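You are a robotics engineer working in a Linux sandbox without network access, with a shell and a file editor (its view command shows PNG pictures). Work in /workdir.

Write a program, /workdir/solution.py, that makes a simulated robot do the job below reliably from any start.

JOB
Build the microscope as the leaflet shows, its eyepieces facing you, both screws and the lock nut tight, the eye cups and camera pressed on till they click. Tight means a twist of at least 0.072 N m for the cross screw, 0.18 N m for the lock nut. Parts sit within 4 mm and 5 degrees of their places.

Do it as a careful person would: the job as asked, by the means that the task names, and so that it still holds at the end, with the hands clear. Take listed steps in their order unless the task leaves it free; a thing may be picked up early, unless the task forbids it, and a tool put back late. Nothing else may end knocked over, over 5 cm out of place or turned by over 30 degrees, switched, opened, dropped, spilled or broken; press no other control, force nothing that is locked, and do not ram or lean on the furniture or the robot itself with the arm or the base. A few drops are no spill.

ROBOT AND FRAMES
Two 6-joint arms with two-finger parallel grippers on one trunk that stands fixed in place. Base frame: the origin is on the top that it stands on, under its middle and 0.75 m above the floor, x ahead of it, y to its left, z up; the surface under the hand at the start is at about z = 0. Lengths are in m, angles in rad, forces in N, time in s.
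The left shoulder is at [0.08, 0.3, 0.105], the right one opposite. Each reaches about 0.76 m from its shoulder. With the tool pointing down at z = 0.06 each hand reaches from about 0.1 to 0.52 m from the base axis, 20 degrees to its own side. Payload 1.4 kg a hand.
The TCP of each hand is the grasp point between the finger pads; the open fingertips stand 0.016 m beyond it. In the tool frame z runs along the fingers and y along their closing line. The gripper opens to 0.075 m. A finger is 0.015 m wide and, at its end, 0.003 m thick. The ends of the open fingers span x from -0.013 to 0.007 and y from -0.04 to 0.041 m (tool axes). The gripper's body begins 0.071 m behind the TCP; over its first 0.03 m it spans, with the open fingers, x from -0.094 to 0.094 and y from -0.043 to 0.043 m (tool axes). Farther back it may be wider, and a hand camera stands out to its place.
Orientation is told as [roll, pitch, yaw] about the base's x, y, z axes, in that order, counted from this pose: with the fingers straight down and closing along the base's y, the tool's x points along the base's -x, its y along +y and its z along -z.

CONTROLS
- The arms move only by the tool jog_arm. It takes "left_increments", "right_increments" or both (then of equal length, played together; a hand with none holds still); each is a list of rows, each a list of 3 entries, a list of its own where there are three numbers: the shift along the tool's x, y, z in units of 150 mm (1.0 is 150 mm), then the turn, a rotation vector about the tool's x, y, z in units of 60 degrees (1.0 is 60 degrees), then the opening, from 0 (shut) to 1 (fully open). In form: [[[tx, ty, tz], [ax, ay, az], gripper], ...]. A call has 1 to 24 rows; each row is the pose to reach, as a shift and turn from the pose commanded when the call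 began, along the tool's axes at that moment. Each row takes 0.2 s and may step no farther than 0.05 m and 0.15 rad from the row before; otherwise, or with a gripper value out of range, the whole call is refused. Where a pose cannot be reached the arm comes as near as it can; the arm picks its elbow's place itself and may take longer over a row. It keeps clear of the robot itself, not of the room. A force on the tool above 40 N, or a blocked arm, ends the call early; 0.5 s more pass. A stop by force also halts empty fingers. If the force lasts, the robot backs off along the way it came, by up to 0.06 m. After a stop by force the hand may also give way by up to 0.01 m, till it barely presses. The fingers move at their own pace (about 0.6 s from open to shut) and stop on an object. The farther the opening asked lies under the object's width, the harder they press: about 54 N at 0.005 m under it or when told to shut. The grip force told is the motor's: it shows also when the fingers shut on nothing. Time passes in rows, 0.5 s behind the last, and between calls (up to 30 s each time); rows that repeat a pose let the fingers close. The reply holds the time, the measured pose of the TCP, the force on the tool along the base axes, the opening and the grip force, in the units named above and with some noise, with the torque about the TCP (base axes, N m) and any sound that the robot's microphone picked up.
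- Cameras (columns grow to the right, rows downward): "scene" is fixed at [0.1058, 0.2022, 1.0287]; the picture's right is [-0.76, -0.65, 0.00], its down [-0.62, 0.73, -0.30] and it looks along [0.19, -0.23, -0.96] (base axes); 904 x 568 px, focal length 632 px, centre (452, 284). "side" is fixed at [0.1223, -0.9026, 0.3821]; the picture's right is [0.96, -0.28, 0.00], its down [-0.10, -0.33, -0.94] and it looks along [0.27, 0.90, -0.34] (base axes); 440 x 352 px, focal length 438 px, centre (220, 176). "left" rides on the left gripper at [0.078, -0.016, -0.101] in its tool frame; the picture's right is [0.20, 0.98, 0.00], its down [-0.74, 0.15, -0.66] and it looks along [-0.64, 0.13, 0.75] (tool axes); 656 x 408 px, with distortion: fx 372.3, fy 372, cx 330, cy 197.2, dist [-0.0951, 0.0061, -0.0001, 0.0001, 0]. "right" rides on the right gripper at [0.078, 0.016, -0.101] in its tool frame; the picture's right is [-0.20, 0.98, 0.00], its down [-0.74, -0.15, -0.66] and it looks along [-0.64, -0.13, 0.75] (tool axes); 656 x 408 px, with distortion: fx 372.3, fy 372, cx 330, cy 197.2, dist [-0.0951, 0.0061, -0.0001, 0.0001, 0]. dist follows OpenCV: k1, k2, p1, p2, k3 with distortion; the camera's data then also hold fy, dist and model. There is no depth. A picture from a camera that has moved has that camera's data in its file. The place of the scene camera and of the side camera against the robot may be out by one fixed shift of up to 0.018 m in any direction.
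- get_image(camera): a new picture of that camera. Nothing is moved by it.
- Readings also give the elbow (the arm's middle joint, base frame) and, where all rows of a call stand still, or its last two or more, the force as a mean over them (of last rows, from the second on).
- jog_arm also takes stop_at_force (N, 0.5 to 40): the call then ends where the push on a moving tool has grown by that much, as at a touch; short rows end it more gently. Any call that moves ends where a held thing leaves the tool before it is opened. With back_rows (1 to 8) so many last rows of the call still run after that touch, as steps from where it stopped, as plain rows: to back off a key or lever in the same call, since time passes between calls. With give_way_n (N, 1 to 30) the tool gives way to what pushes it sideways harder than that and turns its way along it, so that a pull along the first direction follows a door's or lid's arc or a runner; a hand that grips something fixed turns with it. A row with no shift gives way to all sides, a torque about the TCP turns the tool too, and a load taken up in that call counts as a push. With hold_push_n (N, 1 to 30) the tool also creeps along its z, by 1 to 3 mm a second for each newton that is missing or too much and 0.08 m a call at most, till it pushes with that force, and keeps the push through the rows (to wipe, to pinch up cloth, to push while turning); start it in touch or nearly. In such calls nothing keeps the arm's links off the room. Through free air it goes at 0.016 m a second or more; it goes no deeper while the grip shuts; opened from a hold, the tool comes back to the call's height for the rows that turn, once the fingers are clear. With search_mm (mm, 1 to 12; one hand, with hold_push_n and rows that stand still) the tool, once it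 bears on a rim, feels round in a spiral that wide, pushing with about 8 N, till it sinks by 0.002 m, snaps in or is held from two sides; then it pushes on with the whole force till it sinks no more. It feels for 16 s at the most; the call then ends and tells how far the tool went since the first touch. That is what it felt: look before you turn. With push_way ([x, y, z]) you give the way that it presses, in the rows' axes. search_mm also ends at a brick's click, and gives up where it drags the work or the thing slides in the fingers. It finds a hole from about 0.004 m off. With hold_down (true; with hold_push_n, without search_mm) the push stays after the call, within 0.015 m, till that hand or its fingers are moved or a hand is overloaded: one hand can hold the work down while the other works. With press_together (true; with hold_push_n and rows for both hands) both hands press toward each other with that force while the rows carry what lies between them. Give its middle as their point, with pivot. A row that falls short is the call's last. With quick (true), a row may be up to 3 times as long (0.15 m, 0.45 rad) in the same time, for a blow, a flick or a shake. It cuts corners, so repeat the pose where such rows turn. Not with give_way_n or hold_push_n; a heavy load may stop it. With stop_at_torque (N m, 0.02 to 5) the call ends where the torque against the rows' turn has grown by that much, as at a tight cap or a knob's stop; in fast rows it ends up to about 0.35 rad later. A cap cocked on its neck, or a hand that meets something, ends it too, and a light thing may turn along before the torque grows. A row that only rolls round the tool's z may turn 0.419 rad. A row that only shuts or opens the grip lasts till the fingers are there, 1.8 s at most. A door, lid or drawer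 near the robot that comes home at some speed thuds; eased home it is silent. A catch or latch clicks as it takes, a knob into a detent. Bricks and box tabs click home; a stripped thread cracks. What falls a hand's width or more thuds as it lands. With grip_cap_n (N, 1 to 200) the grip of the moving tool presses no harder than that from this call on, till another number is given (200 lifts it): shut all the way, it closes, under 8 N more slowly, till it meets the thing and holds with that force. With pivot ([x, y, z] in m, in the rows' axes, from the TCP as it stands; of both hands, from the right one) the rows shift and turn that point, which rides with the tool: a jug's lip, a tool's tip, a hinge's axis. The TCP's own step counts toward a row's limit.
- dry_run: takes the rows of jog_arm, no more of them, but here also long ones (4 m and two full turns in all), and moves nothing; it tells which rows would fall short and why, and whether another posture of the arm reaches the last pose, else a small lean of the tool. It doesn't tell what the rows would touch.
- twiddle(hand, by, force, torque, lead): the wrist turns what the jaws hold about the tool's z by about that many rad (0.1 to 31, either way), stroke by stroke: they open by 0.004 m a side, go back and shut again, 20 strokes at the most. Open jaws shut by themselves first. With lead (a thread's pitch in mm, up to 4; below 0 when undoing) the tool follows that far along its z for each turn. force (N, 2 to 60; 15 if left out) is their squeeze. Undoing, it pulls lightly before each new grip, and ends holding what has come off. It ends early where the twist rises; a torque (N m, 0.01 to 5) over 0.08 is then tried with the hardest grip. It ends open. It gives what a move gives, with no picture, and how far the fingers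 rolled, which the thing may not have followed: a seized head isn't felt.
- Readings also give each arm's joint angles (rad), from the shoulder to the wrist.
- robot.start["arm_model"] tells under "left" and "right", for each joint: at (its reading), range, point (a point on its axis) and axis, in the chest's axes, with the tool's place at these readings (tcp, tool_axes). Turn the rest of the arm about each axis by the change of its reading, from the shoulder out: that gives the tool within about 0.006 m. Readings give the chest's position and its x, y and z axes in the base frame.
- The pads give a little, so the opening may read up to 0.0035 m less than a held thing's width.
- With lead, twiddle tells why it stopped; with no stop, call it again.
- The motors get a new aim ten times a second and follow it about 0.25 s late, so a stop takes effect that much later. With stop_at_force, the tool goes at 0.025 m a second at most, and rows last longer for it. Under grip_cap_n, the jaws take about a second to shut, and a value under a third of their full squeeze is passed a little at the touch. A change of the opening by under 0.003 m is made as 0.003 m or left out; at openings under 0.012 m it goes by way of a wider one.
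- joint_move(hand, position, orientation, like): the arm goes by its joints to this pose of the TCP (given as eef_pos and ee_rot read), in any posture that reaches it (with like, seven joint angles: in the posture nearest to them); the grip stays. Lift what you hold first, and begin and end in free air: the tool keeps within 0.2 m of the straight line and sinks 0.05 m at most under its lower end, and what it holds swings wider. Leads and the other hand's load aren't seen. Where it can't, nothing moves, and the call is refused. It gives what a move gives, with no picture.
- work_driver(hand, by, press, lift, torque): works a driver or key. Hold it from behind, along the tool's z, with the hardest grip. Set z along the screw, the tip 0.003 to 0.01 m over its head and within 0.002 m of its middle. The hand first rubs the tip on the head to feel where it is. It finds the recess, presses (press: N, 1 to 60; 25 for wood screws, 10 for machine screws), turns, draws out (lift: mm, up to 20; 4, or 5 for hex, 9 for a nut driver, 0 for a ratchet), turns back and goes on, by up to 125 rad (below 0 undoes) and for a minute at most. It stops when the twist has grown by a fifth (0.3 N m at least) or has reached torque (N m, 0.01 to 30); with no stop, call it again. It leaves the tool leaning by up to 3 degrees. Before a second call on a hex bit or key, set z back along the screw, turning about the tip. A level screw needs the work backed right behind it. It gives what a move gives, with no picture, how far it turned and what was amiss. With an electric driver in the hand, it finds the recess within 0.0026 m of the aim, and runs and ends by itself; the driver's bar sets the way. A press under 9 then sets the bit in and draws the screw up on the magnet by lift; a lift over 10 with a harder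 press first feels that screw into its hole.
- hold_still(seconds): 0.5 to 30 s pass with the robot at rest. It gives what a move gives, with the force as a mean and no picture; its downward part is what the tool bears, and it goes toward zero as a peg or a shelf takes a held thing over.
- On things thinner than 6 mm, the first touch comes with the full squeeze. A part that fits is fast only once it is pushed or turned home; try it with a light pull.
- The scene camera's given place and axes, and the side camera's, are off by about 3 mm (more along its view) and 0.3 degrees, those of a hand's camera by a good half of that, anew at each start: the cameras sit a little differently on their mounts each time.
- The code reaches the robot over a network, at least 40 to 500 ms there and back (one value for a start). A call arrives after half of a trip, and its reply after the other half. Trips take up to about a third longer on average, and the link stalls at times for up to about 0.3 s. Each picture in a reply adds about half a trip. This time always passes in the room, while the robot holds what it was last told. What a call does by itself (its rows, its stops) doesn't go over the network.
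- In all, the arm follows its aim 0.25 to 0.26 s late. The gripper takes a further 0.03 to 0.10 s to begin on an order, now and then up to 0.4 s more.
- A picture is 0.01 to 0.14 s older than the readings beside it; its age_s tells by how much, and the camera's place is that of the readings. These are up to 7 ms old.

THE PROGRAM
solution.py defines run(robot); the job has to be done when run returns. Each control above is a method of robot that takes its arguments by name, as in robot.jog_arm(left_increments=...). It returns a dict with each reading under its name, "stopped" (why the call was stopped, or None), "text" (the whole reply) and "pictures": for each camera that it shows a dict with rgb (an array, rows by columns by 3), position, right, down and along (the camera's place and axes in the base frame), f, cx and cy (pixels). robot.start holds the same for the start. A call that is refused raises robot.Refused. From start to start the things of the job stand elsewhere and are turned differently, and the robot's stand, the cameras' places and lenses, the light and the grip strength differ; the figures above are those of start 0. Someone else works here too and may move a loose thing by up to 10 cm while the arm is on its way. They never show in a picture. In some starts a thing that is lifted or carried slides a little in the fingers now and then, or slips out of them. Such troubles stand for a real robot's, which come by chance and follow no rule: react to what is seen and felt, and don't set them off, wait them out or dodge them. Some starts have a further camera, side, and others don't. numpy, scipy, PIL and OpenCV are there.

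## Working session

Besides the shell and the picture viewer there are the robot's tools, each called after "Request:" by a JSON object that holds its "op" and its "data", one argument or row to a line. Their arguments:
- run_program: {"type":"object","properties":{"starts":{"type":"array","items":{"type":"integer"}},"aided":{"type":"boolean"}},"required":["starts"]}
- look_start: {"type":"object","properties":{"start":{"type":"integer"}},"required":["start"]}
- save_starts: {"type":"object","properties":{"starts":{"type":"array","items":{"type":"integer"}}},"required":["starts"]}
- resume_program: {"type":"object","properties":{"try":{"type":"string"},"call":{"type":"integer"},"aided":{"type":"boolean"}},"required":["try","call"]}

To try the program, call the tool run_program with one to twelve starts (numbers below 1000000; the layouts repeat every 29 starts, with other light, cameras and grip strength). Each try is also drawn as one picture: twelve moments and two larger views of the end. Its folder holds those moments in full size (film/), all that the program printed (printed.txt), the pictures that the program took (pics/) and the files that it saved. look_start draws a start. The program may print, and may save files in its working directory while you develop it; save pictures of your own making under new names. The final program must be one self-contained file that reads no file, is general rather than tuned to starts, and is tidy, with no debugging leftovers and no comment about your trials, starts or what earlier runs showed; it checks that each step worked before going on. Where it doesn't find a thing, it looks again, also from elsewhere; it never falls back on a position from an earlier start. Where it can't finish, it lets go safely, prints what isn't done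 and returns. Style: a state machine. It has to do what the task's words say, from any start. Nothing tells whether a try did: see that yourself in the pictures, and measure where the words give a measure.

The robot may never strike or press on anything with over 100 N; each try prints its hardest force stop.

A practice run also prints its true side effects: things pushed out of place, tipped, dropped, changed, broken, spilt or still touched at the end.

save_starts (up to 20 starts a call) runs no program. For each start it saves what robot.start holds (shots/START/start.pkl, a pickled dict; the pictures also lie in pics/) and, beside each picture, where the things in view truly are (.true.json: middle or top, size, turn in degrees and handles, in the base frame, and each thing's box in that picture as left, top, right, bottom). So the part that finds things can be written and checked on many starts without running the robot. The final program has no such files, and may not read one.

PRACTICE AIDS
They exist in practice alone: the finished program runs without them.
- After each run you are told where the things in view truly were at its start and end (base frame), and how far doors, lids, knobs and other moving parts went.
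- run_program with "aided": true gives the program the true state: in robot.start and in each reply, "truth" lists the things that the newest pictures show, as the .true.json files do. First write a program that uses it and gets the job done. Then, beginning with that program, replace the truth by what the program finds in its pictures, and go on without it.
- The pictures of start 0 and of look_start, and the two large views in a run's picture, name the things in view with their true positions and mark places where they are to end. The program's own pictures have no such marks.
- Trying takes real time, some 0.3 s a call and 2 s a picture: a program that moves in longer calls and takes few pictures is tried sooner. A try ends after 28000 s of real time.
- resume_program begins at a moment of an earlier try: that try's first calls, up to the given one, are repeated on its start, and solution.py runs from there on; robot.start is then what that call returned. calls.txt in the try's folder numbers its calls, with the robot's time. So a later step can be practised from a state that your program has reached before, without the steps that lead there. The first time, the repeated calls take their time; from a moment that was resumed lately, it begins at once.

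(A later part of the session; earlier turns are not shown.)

```bash
cd /workdir; cat src/h_find.py
```

```text
from g_world import *
# ---------------------------------------------------------------------------------------------
# Finding things in a picture: patches that aren't table are compared with each kind's looks.

# For each colour, the least and most brightness and paleness of a top, then of a wall.
# Both are reckoned against the table: paleness 0 is its hue, 1 is grey, and more is bluish.
LOOKS = {WHITE: (-0.4, 9, 0.5, 1.6, -1.0, 9, -0.2, 1.6), BLACK: (-9, -0.25, 0.0, 1.75, -9, -0.45, -0.5, 1.75),
         GREY: (-0.8, 0.25, 0.4, 1.7, -9, 0.0, -0.3, 1.7), STEEL: (-0.8, 9, 0.35, 1.7, -1.1, 9, -0.4, 1.7),
         BLUE: (-9, 9, 1.75, 99, -9, 9, 1.3, 99), LENS: (-9, 9, 1.0, 99, -9, 9, 0.5, 99),
         RED: (-9, 9, -99, 99, -9, 9, -99, 99), YELLOW: (-0.6, 9, -99, 0.5, -9, 9, -99, 0.5),
         PAPER: (-1.5, 9, 0.3, 9, -1.5, 9, 0.3, 9), PINE: (-0.5, 9, -0.9, 0.35, -1.2, 9, -0.9, 0.35)}
AROUND = 2 * WOOD


class Search:
    """What a view shows besides the known things."""

    def __init__(self, world, view):
        self.world, self.view, self.picture = world, view, view.picture
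        self.back = inv(view.camera.T)
        self.bodies = [(shape, self.back @ T) for shape, T in ROBOT]
        self.explain()
        self.maps, self.strangers = self.classify(), []

    def explain(self, but=None):
        """Masks out the robot and the known things."""
        self.open = self.picture.free.copy()
        self.others = [(t.shape, self.back @ t.T) for t in self.view.amount if t.known and t is not but] + self.bodies
        for shape, T in self.others:
            for solid in shape.solids:
                self.picture.cover(apply(T, solid.corners), 6 if shape is LEAFLET.shape else 3, self.open)

    def on_table(self, uv, z=0.0):
        T = inv(self.back)
        rays = self.picture.rays(uv) @ T[:3, :3].T
        return T[:3, 3] + rays * ((z - T[2, 3]) / np.minimum(rays[:, 2:], -1e-3))

    def classify(self):
        """For each colour and side, a map of how much each pixel speaks for it; None with no table in view."""
        g = np.log(self.picture.image + 10)
        light, red, yellow = g.mean(-1), g[..., 0] - g[..., 1], g[..., 1] - g[..., 2]
        uv = np.argwhere(self.open[::4, ::4])[:, ::-1] * 4
        x, y, _ = self.on_table(uv).T
        u, v = uv[(x > -0.03) & (x < 0.6) & (y > -0.7) & (y < 0.6)].T
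        warm = (red[v, u] > 0.08) & (red[v, u] < 0.42) & (yellow[v, u] > 0.22) & (yellow[v, u] < 0.55)
        if warm.sum() < 300:
            return None
        u, v = u[warm], v[warm]
        red, yellow = red - np.median(red[v, u]), yellow - np.median(yellow[v, u])
        pale = -(0.18 * red + 0.25 * yellow) / 0.095
        hue = (np.abs(pale) < 0.35) & (red < 0.15)
        share = (hue & (light > np.median(light[v, u]) - 0.7)).astype(np.float32)
        light = light - (cv2.blur(light * share, (101, 101)) + 0.02 * np.median(light[v, u])) / (cv2.blur(share, (101, 101)) + 0.02)
        self.wood, self.light = hue & (light > -0.6), light
        uv = np.argwhere(cv2.erode((self.wood & self.open)[::2, ::2], np.ones((3, 3), np.uint8)))[:, ::-1] * 2
        x, y, _ = self.on_table(uv).T
        uv = np.vstack([uv[(x > -0.08) & (x < 0.72) & (np.abs(y) < 0.86)], np.c_[u, v][:3]])
        self.top = cv2.fillConvexPoly(np.zeros_like(self.open), cv2.convexHull(uv.astype(np.int32)), 1)
        maps = np.zeros((2 * len(ALBEDO), *light.shape), np.float32)
        maps[AROUND] = np.where(self.wood, 1, -1)
        for colour, limits in LOOKS.items():
            for side, (dark, bright, least, most) in enumerate((limits[:4], limits[4:])):
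                fits = (light > dark) & (light < bright) & (pale > least) & (pale < most) & ((red > 0.2) == (colour == RED))
                maps[2 * colour + side] = np.where(fits, np.where(self.wood, 0.3, 1), -1)
        return maps

    def pattern(self, shape, T, count):
        """Points over a body as the camera sees it and on the table round it, with the map for each."""
        uv = self.picture.project(apply(self.back @ T, shape.rows[:, :3]))
        low, high = np.clip([uv.min(0), uv.max(0)], -60, np.array(self.open.shape[::-1]) + 60)
        step = max(math.sqrt(np.prod(high - low) / count), 1.0)
        rim = math.ceil(2.0 / step) + 1
        us, vs = (np.arange(a - (rim + 1) * step, b + (rim + 2) * step, step) for a, b in zip(low, high))
        uv = grid(us, vs, 0)[:, :2]
        rays = self.picture.rays(uv)
        depth, what = cast([(shape, self.back @ T)], rays)
        inside = (what[:, 0] == 0).reshape(len(vs), len(us)).astype(np.uint8)
        near, far = (cv2.dilate(inside, np.ones((2 * k + 1,) * 2, np.uint8)).ravel() > 0 for k in (rim - 1, rim))
        around, inside = self.on_table(uv[far & ~near]), inside.ravel() > 0
        around = around[around[:, 0] < 0.67]
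        points = np.vstack([apply(inv(self.back), rays[inside] * depth[inside, None]), around])
        shaded = (what[inside, 2] > 0) & ((what[inside, 3] != BLACK) | (abs(T[2, 2]) > 0.9))
        return points, np.r_[2 * what[inside, 3] + shaded, np.full(len(around), AROUND)].astype(int)

    def likeness(self, shape, T, shifts=np.zeros((1, 3)), count=900):
        """How well the colours in and round a body agree with the picture, under each shift."""
        points, labels = self.pattern(shape, T, count)
        uv = self.picture.project(apply(self.back, points + shifts[:, None]))
        u, v = np.moveaxis(np.clip(np.round(uv).astype(int), 0, np.array(self.open.shape[::-1]) - 1), -1, 0)
        votes, least = self.maps[labels, v, u] * self.open[v, u], 0.3 if shape is LEAFLET.shape else 0.75
        inner, outer = (votes[:, part].sum(1) / np.maximum(self.open[v, u][:, part].sum(1), least * part.sum() + 1)
                        for part in (labels != AROUND, labels == AROUND))
        return 0.6 * inner + 0.4 * outer

    def islands(self):
        """Numbers the connected areas that aren't table."""
        return cv2.connectedComponents(cv2.morphologyEx((~self.wood).astype(np.uint8), cv2.MORPH_CLOSE, np.ones((3, 3), np.uint8)))[1]

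    def outline(self, shape, T, margin=0):
        mask = np.ones_like(self.open)
        for solid in shape.solids:
            self.picture.cover(apply(self.back @ T, solid.corners), margin, mask)
        return mask == 0

    def match(self, kind, T):
        """A part more likely stands than not. A screw resembles a piece of many a larger thing, so it has to fill an island of its own."""
        likeness = self.likeness(kind.shape, T)[0]
        if kind is not SCREW:
            return likeness - 0.07 * (T[2, 2] < 0.9)
        own = self.outline(kind.shape, T)
        island = np.isin(self.islands, np.setdiff1d(self.islands[own], [0]))
        overlap = (own & island).sum() / max((own | island).sum(), 1)
        return min(0.15 + (likeness + overlap) / 2, 3.5 * (overlap - 0.25))

    def guess(self, kind, middle, reach, rest, yaws=None):
        """The pose near a point at which the colours agree best, and how well."""
        steps = np.linspace(-reach, reach, 11)
        shifts, best = grid(steps, steps, 0.0), (-1.0, None)
        for yaw in yaws or np.arange(0, 360 // (1 if abs(rest[2, 2]) < 0.9 else kind.folds or 360), 15):
            T = kind.laid(rest, middle, yaw * DEG)
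            scores = self.likeness(kind.shape, T, shifts, 150)
            best = max(best, (scores.max(), pose(shifts[scores.argmax()]) @ T), key=lambda b: b[0])
        return best

    def guesses(self, thing, middle):
        """For each way in which a thing may lie, how well and in what pose it agrees with the colours round a pixel."""
        kind, reach = thing.kind, 0.4 * thing.shape.radius + 2 * MM
        for rest in thing.rests:
            place = self.on_table(middle[None], min(apply(rest, kind.shape.centre)[2], 0.03 if kind is COLUMN else 1.0))[0]
            yield *self.guess(kind, place, reach, rest), kind, reach / 8 + MM

    def patches(self):
        """The middle, width and mean votes of each patch that is neither table nor known, the largest first."""
        strange = cv2.morphologyEx((self.open & ~self.wood).astype(np.uint8), cv2.MORPH_CLOSE, np.ones((3, 3), np.uint8))
        found = []
        for neck in (1, 5, 11):
            mask = cv2.morphologyEx(strange & self.top, cv2.MORPH_OPEN, cv2.getStructuringElement(cv2.MORPH_ELLIPSE, (neck, neck)))
            count, labels, stats, middles = cv2.connectedComponentsWithStats(mask)
            for k in sorted(range(1, count), key=lambda k: -stats[k, 4]):
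                x, y, w, h, area = stats[k]
                place = self.on_table(middles[k][None])[0]
                scale = apply(self.back, place)[2] / self.picture.f[0]
                own = labels[y:y + h, x:x + w] == k
                if (area > 5 * neck ** 2 and 0 < scale < 3 * MM and self.world.may_hold(place)
                        and self.open[y:y + h, x:x + w][own].mean() > 0.7):
                    found.append((middles[k], math.sqrt(area), scale, (self.maps[:, y:y + h, x:x + w][:, own] > 0).mean(1)))
        return found

    def confirm(self, kind, T, metres, degrees):
        """Fits a guess to the edges. Gives its worth and pose."""
        if not kind.has_heading(T):
            degrees = 0.1
        A = adjoint(inv(T) @ self.view.camera.T)
        prior = on_table(T, metres, degrees) + A @ self.view.camera.doubt() @ A.T
        fit = Fit(self.picture, [(kind.shape, self.back @ T)] + self.others, prior)
        if fit.amount < 5 or fit.solve().quality < SEEN:
            return -1.0, T
        T = inv(self.back) @ fit.T
        return fit.quality + self.match(kind, T), T

    def best_turn(self, kind, T, worth):
        """The best of a pose and of those turned from it that may be taken for it."""
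        turns = ((), (180,), (-20, 20, 70, 90, 110))[kind.folds] if abs(T[2, 2]) > 0.9 else range(20, 360, 20)
        for angles in ((-25, 0, 25, 155, 180, 205), (-12, 12, 168, 180, 192)) if kind is SCREW else (turns,):
            others = [self.confirm(kind, about(apply(T, kind.shape.centre), rz(angle * DEG)) @ T, 2 * MM, 6) for angle in angles]
            worth, T = max([(worth, T)] + others, key=lambda option: option[0])
        return worth, T

    def adopt(self, thing, T, worth):
        """Takes a thing to be at rest at about T, and lets this view place it."""
        rest = min((rest @ turn for rest in thing.rests for turn in thing.kind.turns), key=lambda rest: norm(rest[2, :3] - T[2, :3]))
        level = turn_onto(T[:3, :3] @ rest[2, :3], UP) @ pose(R=T[:3, :3])
        middle = apply(T, thing.shape.centre)
        eye = self.view.camera.T[:3, 3]
        height = apply(rest, thing.shape.centre)[2]
        middle = eye + (middle - eye) * (height - eye[2]) / (middle[2] - eye[2])
        thing.put(pose(middle) @ level @ pose(-thing.shape.centre), 0.03, 20)
        camera = self.view.camera
        error = twist(inv(inv(camera.T) @ thing.T) @ self.back @ T)
        thing.measure(camera, error, loosely(thing.shape, 0.004 * norm(middle - eye), 2))
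        self.world.observe(self.view, thing)
        thing.grain, thing.worth = self.grain(thing), worth
        self.explain()

    def grain(self, thing):
        return norm(apply(self.back @ thing.T, thing.shape.centre)) / self.picture.f[0]

    def review(self, thing):
        """Checks that a loose thing is what it was taken for, and that it lies the right way round.

        Sheen and shadow may spoil the colours round it, so its edges suffice if it has matched well before."""
        self.explain(thing)
        uv = self.picture.project(apply(self.back @ thing.T, thing.kind.skin))
        if self.open[self.outline(thing.shape, thing.T, 3)].mean() > (0.99 if thing.kind is SCREW else 0.7):
            worth = self.view.quality[thing] + self.match(thing.kind, thing.T)
            best, T = self.best_turn(thing.kind, thing.T, worth + 0.05)
            note("   review", thing.kind.name, worth, best)
            proven = self.view.quality[thing] > max(0.6, 2.15 - thing.worth) and self.view.amount[thing] > 20
            if best < SURE and self.has_rival(uv.mean(0), best) or best < (1.2 if thing.kind is SCREW else 1.1) and not proven:
                self.world.doubt_in(thing)
            elif best > max(worth + 0.05, 1.1):
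                self.adopt(thing, T, best)
            thing.grain, thing.worth = min(thing.grain, self.grain(thing)), max(thing.worth, worth)
        self.explain()

    def best_rest(self, kind, T, worth):
        """The best of a pose and of the other ways in which a fallen part may lie there."""
        middle, axis = apply(T, kind.shape.centre), T[:3, 2] if abs(T[2, 2]) < 0.9 else T[:3, 0]
        for rest in kind.rests:
            yaws = range(0, 360, 90) if kind.has_heading(rest) else (0,)
            for X in (kind.laid(rest, middle, math.atan2(axis[1], axis[0]) + yaw * DEG) for yaw in yaws):
                other, X = self.confirm(kind, X, 3 * MM, 6)
                worth, T = max((worth, T), (other, X), key=lambda option: option[0])
        return worth, T

    def review_rest(self, thing):
        """Checks which way up a fallen part lies."""
        self.explain(thing)
        worth = self.view.quality[thing] + self.match(thing.kind, thing.T) + 0.05
        best, T = self.best_rest(thing.kind, thing.T, worth)
        note("   rests", thing.kind.name, worth, best, thing.T[2, :3], T[2, :3])
        if best > max(worth, 1.1):
            self.adopt(thing, T, best)

    def has_rival(self, middle, worth):
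        """Whether the patch at a place in the picture is taken for one of the missing things, which matches it better."""
        patches = [patch for patch in self.patches() if norm(patch[0] - middle) < 0.7 * patch[1]]
        return any(self.identify(*patch, worth + 0.15) for patch in patches[:1])

    def run(self, thorough=False):
        """Looks for the things that aren't known. A thorough search also doubts those that have not matched well."""
        if self.maps is None:
            return
        for thing in list(self.view.quality):
            unsure = self.view.lacks(thing) or thorough and thing.worth < SURE
            if thing.known and thing.loose and self.grain(thing) < (2 if unsure else 0.7) * thing.grain:
                self.review(thing)
        for thing in self.world.things[-2:]:
            if not thing.known:
                guesses = [self.guess(LEAFLET, (0.6, y, 0), 0.06, np.eye(4), (-8, 0, 8)) for y in np.arange(-0.6, 0.7, 0.12)]
                score, T = max(guesses, key=lambda g: g[0])
                worth, T = self.confirm(LEAFLET, T, 8 * MM, 3) if score > 0.5 else (0, T)
                note("   leaflet", score, worth, T[:2, 3], yaw_of(T) / DEG)
                if worth < 1.2:
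                    break
                self.adopt(thing, T, worth)
        tried, patches = [], self.patches()
        while patches:
            middle, width, scale, votes = patches.pop(0)
            if all(norm(np.r_[middle, 2 * width] - other) > 0.25 * width for other in tried):
                tried.append(np.r_[middle, 2 * width])
                if self.identify(middle, width, scale, votes):
                    patches = self.patches()
        self.strangers = [self.on_table(middle[None])[0] for middle, width, scale, _ in self.patches() if 5 * MM < width * scale < 0.1]
        self.chart()

    def identify(self, middle, width, scale, votes, least=0.0):
        """Tells whether a patch is one of the things that aren't known."""
        wanted, size, guesses = {t.kind: t for t in self.world.things[:-2] if not t.known}, width * scale, []
        for kind, thing in wanted.items():
            if kind.sizes[0] < size < kind.sizes[1] and kind.shape.radius > 10 * scale and votes[kind.colours].max() > 0.25:
                guesses += self.guesses(thing, middle)
        if BLOCK in wanted and size < 8 * MM and scale < 1.5 * MM and votes[2 * BLACK] > 0.25:
            x, y, _ = self.on_table(middle[None], BLOCK.shape.high[2])[0]
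            poses = [shift(x, y, 0) @ rz(a * DEG) @ mm(18, 0, 0) for a in range(0, 360, 6)]
            T = min(poses, key=lambda T: self.picture.sample(self.picture.image, self.picture.project(apply(self.back @ T, [(0.018, 0, 0.011)]))).sum())
            guesses.append((1.0, T, BLOCK, 1.5 * MM))
        found = [(*self.confirm(kind, T, metres, 6), kind) for k, (score, T, kind, metres) in enumerate(sorted(guesses, key=lambda g: -g[0]))
                 if score > 0.35 and (k < 3 or wanted[kind].fallen)]
        worth, T, kind = max(found, key=lambda f: f[0], default=(0, None, None))
        found and note("   patch", middle.round(), size * 1000, scale * 1000, *["%s %.2f" % (f[2].name, f[0]) for f in found])
        if worth > (0.5 if kind is SCREW else 1.0):
            worth, T = self.best_turn(kind, T, worth)
        taken = worth > 1.0 and worth > max(self.world.worth_needed(kind, T), least)
        if taken:
            self.adopt(wanted[kind], T, worth)
        return taken

    def chart(self):
        table = self.world.table
        seen = apply(self.back, table.points)
        uv = self.picture.project(seen)
        near = (seen[:, 2] > 0.05) & (np.hypot(seen[:, 0], seen[:, 1]) < 1.3 * seen[:, 2])
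        light = cv2.GaussianBlur(self.light, (0, 0), 1.3)
        edges = np.hypot(cv2.Sobel(light, -1, 1, 0), cv2.Sobel(light, -1, 0, 1)) > 0.3
        marred = cv2.dilate(cv2.erode(self.open, np.ones((5, 5), np.uint8)) & (edges | ~self.wood), np.ones((5, 5), np.uint8))
        masks = (self.open & self.wood, self.open & ~self.wood, marred)
        table.mark(*(near & (self.picture.sample(mask, uv, cv2.INTER_NEAREST) > 0) for mask in masks), self.world.known())
```

```bash
cd /workdir; cat src/i_plan.py
```

```text
from h_space import *
# ---------------------------------------------------------------------------------------------
# Choosing grips, and places on the table to change them.

STANDOFFS = (40 * MM, 55 * MM, 70 * MM)
BODY_GAP, JOINT_GAP = 4 * MM, 0.07
EASY_PLACE = np.array([0.35, -0.3, 0])
LOW_POINTS = np.array([(x * MM, y * MM, z * MM, 1) for x, z in ((7, 16), (-6, 16), (-94, -59), (90, -100)) for y in (3, -3)]).T


class Stance:
    """A hand at a part: the part's pose, the grip, the way and length by which the open hand comes and goes, and its poses."""

    def __init__(self, hand, T, grip, way, standoff, opening, poses, cost):
        self.hand, self.T, self.grip, self.way, self.standoff, self.opening, self.poses = hand, T, grip, way, standoff, opening, poses
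        self.cost = cost + grip.cost + 0.15 * (hand == "left")

    def against(self, thing):
        """The same stance, taken as a grip on this thing in its present pose."""
        stance = copy.copy(self)
        stance.grip, stance.T = self.grip.shifted(inv(thing.T) @ self.T @ self.grip.T), thing.T
        return stance


def cheapest(options):
    return sorted(filter(None, options), key=lambda option: option.cost)


def is_sound(kind, grip):
    """Whether nothing but the pads meets the part."""
    balls = moved(grip.T, hand_balls("right", grip.width + 2.5 * MM))
    d = kind.shape.distance(balls[:, :3]) - balls[:, 3] * (balls[:, 3] > 5 * MM)
    return d.min() > 0 and d[2 * len(FINGER):].min() > BODY_GAP


@functools.lru_cache(None)
def sound_grips(kind):
    return [grip for grip in kind.grips if is_sound(kind, grip)]


@functools.lru_cache(None)
def steep_grips(kind):
    """Further grips for a part that has fallen over: from any side, higher or lower, and with the ends of the fingers too."""
    grips = []
    for grip, rise in itertools.product(kind.grips, np.array([0, 2.5, -3, -10]) * MM):
        pad = apply(grip.T, grip.spot + (0, grip.width / 2, 0)) + UP * rise
        if not grip.lean and np.abs(grip.T[:2, 1]).max() > 0.99 and kind.shape.distance(pad[None])[0] < 0.6 * MM:
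            for lean, way, depth in itertools.product((39, 45, 51, 70, 90, 110, 129, 135, 141), (1, -1), {grip.spot[2], 14 * MM}):
                spot = np.array([grip.spot[0], 0, depth])
                grips.append(grip.shifted(shift(0, 0, rise) @ grip.T @ pose(grip.spot) @ ry(way * lean * DEG) @ pose(-spot),
                                          spot=spot, lean=lean, cost=grip.cost + 0.1 + 60 * (depth - grip.spot[2]) + 20 * abs(rise)))
    return [grip for grip in grips if is_sound(kind, grip)]


@functools.lru_cache(None)
def table_grips(kind, rest=0, fallen=False):
    """The sound grips in which the hand keeps off the table while the part lies on it in one of its rests."""
    def keeps_off(T, width):
        balls = moved(T, hand_balls("right", width + 7 * MM))
        heights = balls[:, 2] - balls[:, 3]
        return heights.min() > kind.gap and heights[2 * len(FINGER):].min() > BODY_GAP + 0.5 * MM
    return [grip for grip in sound_grips(kind) + (steep_grips(kind) if fallen else [])
            if any(keeps_off(kind.rests[rest] @ turn @ grip.T, grip.width) for turn in kind.turns)]


def skewed(grip):
    turns = [np.array([x, 0, z]) * DEG for x in (-12, -6, 0, 6, 12) for z in (-12, -6, 0, 6, 12) if 0 < math.hypot(x, z) < 14]
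    return [grip.shifted(grip.T @ about(grip.spot, nudge(np.r_[0, 0, 0, turn])), squared=grip, cost=grip.cost + 3 * norm(turn)) for turn in turns]


@functools.lru_cache(None)
def tip_grips(kind):
    """Finely graded grips that hold a part near its top or its edge, with the very ends of the fingers, some of them askew."""
    grips = []
    for grip in sound_grips(kind):
        pad, axis = apply(grip.T, grip.spot + (0, grip.width / 2, 0)), grip.axis if kind.folds else np.eye(4)
        along = np.cross(grip.T[:3, 1], UP) * 12 * MM
        rises = [0.0] + [z for z in (3 * MM, 6 * MM) if kind.shape.distance((pad + UP * (z + 3 * MM))[None])[0] < 1 * MM][-1:]
        if axis is None:
            moves = [pose(along * s) for s in (0, 1, -1) if not s or kind.shape.distance((pad + 1.3 * s * along)[None])[0] < 1 * MM]
        else:
            moves = [axis @ rz(angle * DEG) @ inv(axis) for angle in (-10, 0, 10)]
        for rise, move, lean, depth in itertools.product(rises, moves, (-3, 0, 3) if grip.lean < 30 else (-2, 0, 2), (13 * MM, 15.5 * MM)):
            spot = np.array([grip.spot[0], 0, max(depth, grip.spot[2])])
            grips.append(grip.shifted(shift(0, 0, rise) @ move @ grip.T @ pose(grip.spot) @ ry(lean * DEG) @ pose(-spot),
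                                      spot=spot, cost=grip.cost + 100 * (depth - 13 * MM)))
            if not grip.squash and not lean and depth < 15 * MM and norm(move - np.eye(4)) < 1e-9:
                grips += skewed(grips[-1])
    return grips


class Planner:
    """Plans the handling of one thing, which is to be set down in one of its rests if at all.

    The things in ignored count as taken away, the bodies in added as standing there too."""

    BODY_GAP, ARRIVAL_GAP, LENIENCE = BODY_GAP, 7 * MM, 0.0

    def __init__(self, world, thing, ignored=(), added=(), rest=0):
        self.world, self.thing, self.kind, self.rest = world, thing, thing.kind, rest
        self.others = [(t.shape, t.T) for t in world.known() if t is not thing and t not in ignored] + list(added)
        self.spaces = {hand: Space(world, hand, self.others, True, 0.0, self.LENIENCE) for hand in HANDS}
        self.grips = sound_grips(self.kind)

    def strain(self, hand, T):
        """What a tool pose costs the joints; infinite where they don't reach it."""
        q = self.world.tools[hand].rough_joints(T)
        room = joint_room(q)
        if room < JOINT_GAP or self.world.refuses(hand, q):
            return math.inf
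        return 0.03 / room + 0.1 * abs(q[4]) + 0.05 * abs(q[5]) + 0.2 * max(1.1 - q[2], 0)

    def near(self, hand, T):
        return norm(apply(T, self.kind.shape.centre) - ROOT[hand]) < 0.76 + self.kind.shape.radius

    def crowding(self, hand, poses, opening, margin=-math.inf):
        """What the nearness of things costs along these tool poses; infinite where the hand meets one."""
        space, worst = self.spaces[hand], 0.0
        for T in poses:
            q = space.tool.rough_joints(T)
            if joint_room(q) < JOINT_GAP - 0.03:
                return math.inf
            finger, body, _ = space.gaps(q, opening, T=T)
            if finger < max(self.kind.gap, margin) or body < max(self.BODY_GAP, margin):
                return math.inf
            worst = max(worst, 0.3 * MM / (finger - self.kind.gap + 0.8 * MM) + 3 * MM / body)
        return worst

    def allows(self, stance, poses):
        """Whether the open hand of a stance reaches these tool poses and has room there."""
        return all(self.strain(stance.hand, T) < math.inf for T in poses) and self.crowding(stance.hand, poses, stance.opening) < math.inf

    def reaches(self, hand, T, grip, rise):
        """The part's like poses in which a hand reaches a grip over the table, with the strain; the easiest first."""
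        poses = T @ np.array(self.kind.turns)
        tips = (poses @ grip.T)[:, 2] @ (LOW_POINTS + np.outer((0, grip.width / 2, 0, 0), np.sign(LOW_POINTS[1])))
        found = []
        for P in poses[tips.min(1) > self.kind.gap - 0.5 * MM]:
            strain = self.strain(hand, P @ grip.T)
            if strain < math.inf:
                found.append((strain + self.strain(hand, pose(rise) @ P @ grip.T), P))
        return sorted((option for option in found if option[0] < math.inf), key=lambda option: option[0])

    def stance(self, hand, T, grip, rise, options=None):
        """The best way to stand at the part in pose T, from where it can be raised by the vector rise."""
        for strain, P in options or self.reaches(hand, T, grip, rise):
            tool = P @ grip.T
            lifted = [pose(rise * s) @ tool for s in np.linspace(0, 1, int(norm(rise) / 0.02) + 2)]
            cost = self.crowding(hand, lifted, grip.width)
            for gape in (16 * MM, 7 * MM) if cost < math.inf else ():
                opening = min(grip.width + gape, 75 * MM)
                for way in (-tool[:3, 2], unit(UP - tool[:3, 2]), UP):
                    standoff, poses, coming = self.approach(hand, P, tool, way, opening)
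                    if coming < math.inf:
                        return Stance(hand, P, grip, way, standoff, opening, lifted + poses, strain / 2 + max(cost, coming) + 2 * MM / gape)
        return None

    def approach(self, hand, P, tool, way, opening):
        """The length, poses and cost of a straight way from the part to where the open hand has room to arrive."""
        def gap(X):
            balls = moved(inv(P) @ X, hand_balls(hand, opening))
            return (self.kind.shape.distance(balls[:, :3]) - balls[:, 3]).min()

        for standoff in STANDOFFS:
            poses = [pose(way * standoff * s) @ tool for s in (0, 0.3, 0.6, 1)]
            if gap(poses[-1]) > 11 * MM:
                cost = self.crowding(hand, poses, opening) if all(gap(X) > 1.5 * MM for X in poses[:-1]) else math.inf
                if cost == math.inf or self.crowding(hand, poses[-1:], opening, self.ARRIVAL_GAP) < math.inf:
                    return standoff, poses, cost
        return 0.0, [], math.inf

    def picks(self, hand, T, grips, most, rise=UP * HOVER):
        """Up to so many stances from which the part in pose T can be lifted, the best first."""
        found = []
        reached = [(grip, self.reaches(hand, T, grip, rise)) for grip in grips if self.near(hand, T)]
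        for grip, options in sorted((r for r in reached if r[1]), key=lambda r: r[0].cost + r[1][0][0] / 2):
            found += filter(None, [self.stance(hand, T, grip, rise, options)])
            if len(found) == most:
                break
        return cheapest(found)

    def all_picks(self):
        grips = table_grips(self.kind, self.rest, self.thing.fallen)
        return cheapest(s for hand in HANDS for s in self.picks(hand, self.thing.T, grips, 8, self.thing.rise))

    def in_place(self):
        """The stances at a part that is only to be turned or pressed where it sits."""
        return cheapest(s for hand in HANDS for s in self.picks(hand, self.thing.T, self.grips, 16, UP * MM))

    def blindness(self, stance, step):
        """How unsure the hand's camera leaves the end of a part that hangs over its seat."""
        T = stance.T @ shift(0, 0, step.depth - step.short + 4 * MM)
        tool, picture = T @ stance.grip.T, self.world.blank(stance.hand, stance.grip.width)
        back = inv(tool @ MOUNT[stance.hand])
        bodies = [(self.kind.shape, T)] + [(t.shape, t.T) for t in self.world.built()]
        seen, firmness = [(shape, back @ X) for shape, X in bodies], np.zeros((2, 6, 6))
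        for k, (shape, X) in enumerate(seen):
            if picture.may_show(apply(X, shape.centre), shape.radius):
                edges = Edges(picture, seen, k)
                J = edges.jacobian(picture, X) @ adjoint(inv(bodies[k][1]) @ T)
                firmness[min(k, 1)] += (J.T * edges.weight * edges.plain) @ J * 0.2
        A = adjoint(inv(T) @ tool)
        priors = [A @ spread(metres, degrees) @ A.T for metres, degrees in ((1 * MM, 2), (2 * MM, 0.5))]
        doubt = sum(np.linalg.inv(np.linalg.inv(P) + H) for P, H in zip(priors, firmness))
        return math.sqrt(doubt[0, 0] + doubt[1, 1])

    def fittings(self, hand, seat, step, grips):
        """The stances at which the part can be brought home to its seat, the best first."""
        rise = seat[:3, 2] * (step.depth - step.short + HOVER)
        found = list(filter(None, [self.stance(hand, seat @ shift(0, 0, step.short), grip, rise) for grip in grips if self.near(hand, seat)]))
        for stance in found:
            stance.blind = self.blindness(stance, step)
            sight = unit((stance.grip.T @ MOUNT[hand])[:3, 3] - UP * step.depth)
            stance.cost += stance.blind / MM + 3 * max(0.4 - sight[2], 0)
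        return cheapest(found)

    def spots(self, near):
        """Free places on the table, the nearest to a point and the roomiest first."""
        size = min(self.kind.shape.high[:2] - self.kind.shape.centre[:2])
        points = self.world.table.clear_points(size + 0.015)
        away = np.min([np.linalg.norm(points[:, :2] - root[:2], axis=1) for root in ROOT.values()], 0)
        points = points[(away > 0.17) & (away < 0.57)]
        balls = np.c_[points[:, :2], np.full(len(points), 0.08), np.zeros(len(points))]
        room = np.full(len(points), 0.09)
        for shape, T in self.others + ROBOT:
            for z in (0.004, 0.03):
                balls[:, 2] = z
                room = np.minimum(room, shape.distance(apply(inv(T), balls[:, :3])) + (0.0 if shape.high[2] > 0.03 else 0.01))
        order = np.argsort(np.linalg.norm(points[:, :2] - near[:2], axis=1) - 3 * room)
        spots = []
        for p in points[order[room[order] > size + 0.02]]:
            if all(norm(p - other) > 0.035 for other in spots):
                spots.append(p)
        return spots

    def rests(self, spot):
        """The poses in which the part can stand on a spot with room round it."""
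        rest = self.kind.rests[self.rest]
        poses = [self.kind.laid(rest, spot, k * math.pi / 6) for k in range(12 if rest[2, 2] < 0.9 else 12 // (self.kind.folds or 12))]
        return [T for T in poses if self.has_room(T, 0.012)]

    def has_room(self, T, gap):
        skin = np.c_[self.kind.skin, np.zeros(len(self.kind.skin))]
        return (self.spaces["right"].distances(moved(shift(0, 0, 0.02) @ T, skin)).min() > gap
                and min(shape.distance(apply(inv(X) @ T, self.kind.skin)).min() for shape, X in self.others) > gap)

    def transfer(self, picks, spots, grips=None):
        """An errand that sets the part down on a spot from where it can be taken in its turn, in one of each hand's given grips."""
        future = Planner(self.world, self.thing, added=self.world.coming(self.kind), rest=self.rest)
        grips = grips or dict.fromkeys(HANDS, table_grips(self.kind, 0, self.rest > 0))
        for spot in spots[:120] if picks else ():
            found = []
            for T in future.rests(spot):
                later = next((stance for hand in HANDS for stance in future.picks(hand, T, grips[hand], 1)), None)
                puts = ((pick, self.stance(pick.hand, T, pick.grip.held, UP * HOVER)) for pick in picks if later)
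                pick, put = next((pair for pair in puts if pair[1]), (None, None))
                if put:
                    found.append(Errand(self.thing, pick, put, False, later.cost))
            if found:
                return cheapest(found)[0]
        return None


class TightPlanner(Planner):
    """Plans for a thing that no ordinary grip gets at, with little room to spare."""

    BODY_GAP, ARRIVAL_GAP, LENIENCE = 1.5 * MM, 2 * MM, 5.5 * MM

    def all_picks(self):
        T, rise = self.thing.T, self.thing.rise
        options = [(self.crowding(hand, [P @ grip.T], grip.width + 7 * MM) + grip.cost + strain / 4, hand, grip, (strain, P))
                   for hand in HANDS if self.near(hand, T) for grip in tip_grips(self.kind) for strain, P in self.reaches(hand, T, grip, rise)]
        stances = (self.stance(hand, T, grip, rise, [option]) for cost, hand, grip, option in sorted(options, key=lambda option: option[0])
                   if cost < math.inf and is_sound(self.kind, grip.held))
        return cheapest(itertools.islice(filter(None, stances), 12))


class HookPlanner(Planner):
    """Plans for a ring that lies too far out for any grip: the shut fingertips bear on it and draw it toward the arm.

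    They go to its far edge if they can. Drawn by its near edge it may tumble, which brings it nearer too."""

    def all_picks(self):
        skin, middle = apply(self.thing.T, self.kind.skin), apply(self.thing.T, self.kind.shape.centre)
        top = skin[skin[:, 2] > skin[:, 2].max() - 2 * MM] - middle * (1, 1, 0)
        for far in (True, False) if self.kind is CUP else ():
            stances = []
            for hand, turn in itertools.product(HANDS, np.arange(-30, 31, 2.5)):
                heading = shift(*middle[:2], top[:, 2].max()) @ rz(math.atan2(*(middle - ROOT[hand])[1::-1]) + turn * DEG)
                tip = heading @ (shift((top @ heading[:3, 0]).max() + 2 * MM, 0, 0.5 * MM) if far else mm(-2, 0, -4))
                pull = max([-0.05 * (heading @ rz(veer * DEG))[:3, 0] for veer in (0, -25, 25)], key=self.gain)
                if all(self.has_room(pose(pull * s) @ self.thing.T, 3 * MM) for s in (0.5, 1.1)):
                    stances += [self.hook(hand, tip, lean, roll, pull) for lean in (52, 56, 60, 62) for roll in (90, -90, 75, -75)]
            if any(stances):
                return cheapest(stances)
        return []

    def hook(self, hand, tip, lean, roll, pull):
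        T, tool, way = self.thing.T, tip @ ry(-lean * DEG) @ DOWN @ rz(roll * DEG) @ pose(-FINGERTIP), unit(UP - 0.6 * tip[:3, 0])
        poses = [pose(pull * s + way * back) @ tool for s, back in ((0, 0.03), (0, 0), (0.25, 0), (0.5, 0), (1, 0), (1, 0.03))]
        cost = sum(self.strain(hand, X) for X in poses[:2])
        if cost < math.inf:
            cost += self.crowding(hand, poses, 0.0)
        return Stance(hand, T, self.grips[0].shifted(inv(T) @ tool, width=0.0, pull=pull), way, 0.03, 0.0, poses, cost) if cost < math.inf else None

    def gain(self, pull):
        """How near to an arm and how far from the other things a pull brings the ring."""
        place = self.thing.T[:3, 3] + pull + UP * 0.02
        room = min(shape.distance(apply(inv(T), place[None]))[0] for shape, T in self.others)
        return min(room, 0.07) - min(norm(place - root) for root in ROOT.values())

    def transfer(self, picks, spots, grips=None):
        return next((Errand(self.thing, pick, pick, False) for pick in picks), None)


class Errand:
    """A thing to pick up, and the stance in which it is fitted or else set down."""

    def __init__(self, thing, pick, goal, fits, cost=0.0):
        self.thing, self.pick, self.goal, self.fits, self.cost = thing, pick, goal, fits, pick.cost + goal.cost + cost


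class Fetching:
    """Chooses the next errand for a step: the fitting itself, a change of grip, or clearing something away."""

    def __init__(self, world, step, carrier):
        self.world, self.step, self.seat = world, step, carrier.T @ step.seat
        self.loose = world.movable()
        self.planners = [Planner(world, thing) for thing in self.loose if thing.kind is step.kind]

    def fittings(self, planner):
        return cheapest(s for hand in HANDS for s in planner.fittings(hand, self.seat, self.step, table_grips(planner.kind)))

    def direct(self, planner, fittings):
        goals = {(s.hand, s.grip): s for s in fittings}
        return cheapest(Errand(planner.thing, pick, goals[hand, pick.grip], True) for hand in HANDS
                        for pick in planner.picks(hand, planner.thing.T, [s.grip for s in fittings if s.hand == hand], 6, planner.thing.rise))

    def regrip(self, planner, onward):
        spots = planner.spots((planner.thing.T[:3, 3] + self.world.base.T[:3, 3]) / 2)
        return cheapest([planner.transfer(planner.all_picks, spots, {hand: [s.grip for s in onward if s.hand == hand] for hand in HANDS})])

    def errand(self, choosy):
        """A choosy search changes the grip where that gives a clearly better fitting."""
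        fittings = [self.fittings(planner) for planner in self.planners]
        if not any(fittings):
            return clearing(self.world, self.fittings(Planner(self.world, self.planners[0].thing, self.loose)))
        for slack in (0.6, math.inf) if choosy else (math.inf,):
            for way in (self.direct, self.regrip):
                found = cheapest(errand for planner, options in zip(self.planners, fittings) if options
                                 for errand in way(planner, [s for s in options if s.cost < options[0].cost + slack]))
                if found:
                    return found[0]
        return next(filter(None, (rescue(self.world, planner.thing) for planner in self.planners)), None)


def stays_in_reach(world, thing):
    """Whether a hand will still get at a thing when the microscope has been built up to it."""
    planner = Planner(world, thing, world.movable(), world.coming(thing.kind))
    return any(planner.picks(hand, thing.T, planner.grips, 1) for hand in HANDS)


def rescue(world, thing):
    """An errand that brings a thing from an awkward place to an easier one, or that makes room for doing so.

    The best place is one where the right hand can take it from straight above. What can't be stood up at once is first laid on its side."""
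    upright = {"right": [grip for grip in sound_grips(thing.kind) if (thing.kind.rests[0] @ grip.T)[2, 2] < -0.98], "left": []}
    sides = [(Planner, k) for k, rest in enumerate(thing.rests) if k and abs(rest[2, 2]) < 0.9]
    for method, rest in [(Planner, 0), *sides, (TightPlanner, 0), (HookPlanner, 0)]:
        planner = method(world, thing, rest=rest)
        spots = [p for p in planner.spots((thing.T[:3, 3] + EASY_PLACE) / 2) if norm(p - thing.T[:3, 3]) > 0.05]
        errand = (not rest and planner.transfer(planner.all_picks, spots, upright) or planner.transfer(planner.all_picks, spots)
                  or clearing(world, method(world, thing, world.movable(), rest=rest).all_picks, [thing]))
        if errand:
            return errand
    return None


def turning_stance(world, thing, angle):
    """A stance from which a part can be turned in its seat: at the part itself, or at an eye cup on it."""
    riders = [t for t in world.built() if t.parent is thing]
    later = Planner(world, thing, riders)
    for handle in [t for t in riders if t.kind is CUP] + [thing]:
        for stance in Planner(world, handle).in_place():
            stance = stance.against(thing)
            poses = [thing.T @ rz(angle * s) @ inv(thing.T) @ X for s in (0.5, 1.1) for X in stance.poses[-4::3]]
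            if (handle is thing or abs(stance.grip.T[0, 1]) > 0.8) and later.allows(stance, poses):
                return stance
    return None


def clearing(world, stances, kept=(), depth=2):
    """An errand that takes a part out of the way of one of these stances."""
    options = []
    for stance in stances:
        tool = world.tools[stance.hand]
        balls = np.vstack([tool.balls(tool.rough_joints(T), stance.opening) for T in stance.poses])
        things = [t for t in world.movable() if t not in kept and touches(t, balls, BODY_GAP)]
        if things:
            options.append((len(things) + 0.5 * stance.cost, things, balls))
    for _, things, balls in sorted(options, key=lambda option: option[0])[:4]:
        errand = removal(world, things, balls, kept, depth)
        if errand:
            return errand
    return None


def touches(thing, balls, gap):
    return (thing.shape.distance(apply(inv(thing.T), balls[:, :3])) - balls[:, 3]).min() < gap


def removal(world, things, balls, kept=(), depth=2):
    """An errand that moves one of these things to where it is clear of the balls, or that makes room for doing so."""
    for thing in things:
        planner, size = Planner(world, thing), thing.shape.radius + 0.02
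        low = np.vstack([balls[balls[:, 2] - balls[:, 3] < thing.shape.high[2] + 0.02][::5], (*world.base.T[:3, 3], 0.15)])
        spots = [p for p in planner.spots(thing.T[:3, 3]) if (np.linalg.norm(low[:, :2] - p[:2], axis=1) - low[:, 3]).min() > size]
        errand = planner.transfer(planner.all_picks, spots)
        if errand:
            return errand
    for thing in things if depth else ():
        errand = clearing(world, Planner(world, thing, world.movable()).all_picks, [*kept, thing], depth - 1)
        if errand:
            return errand
    return None
```

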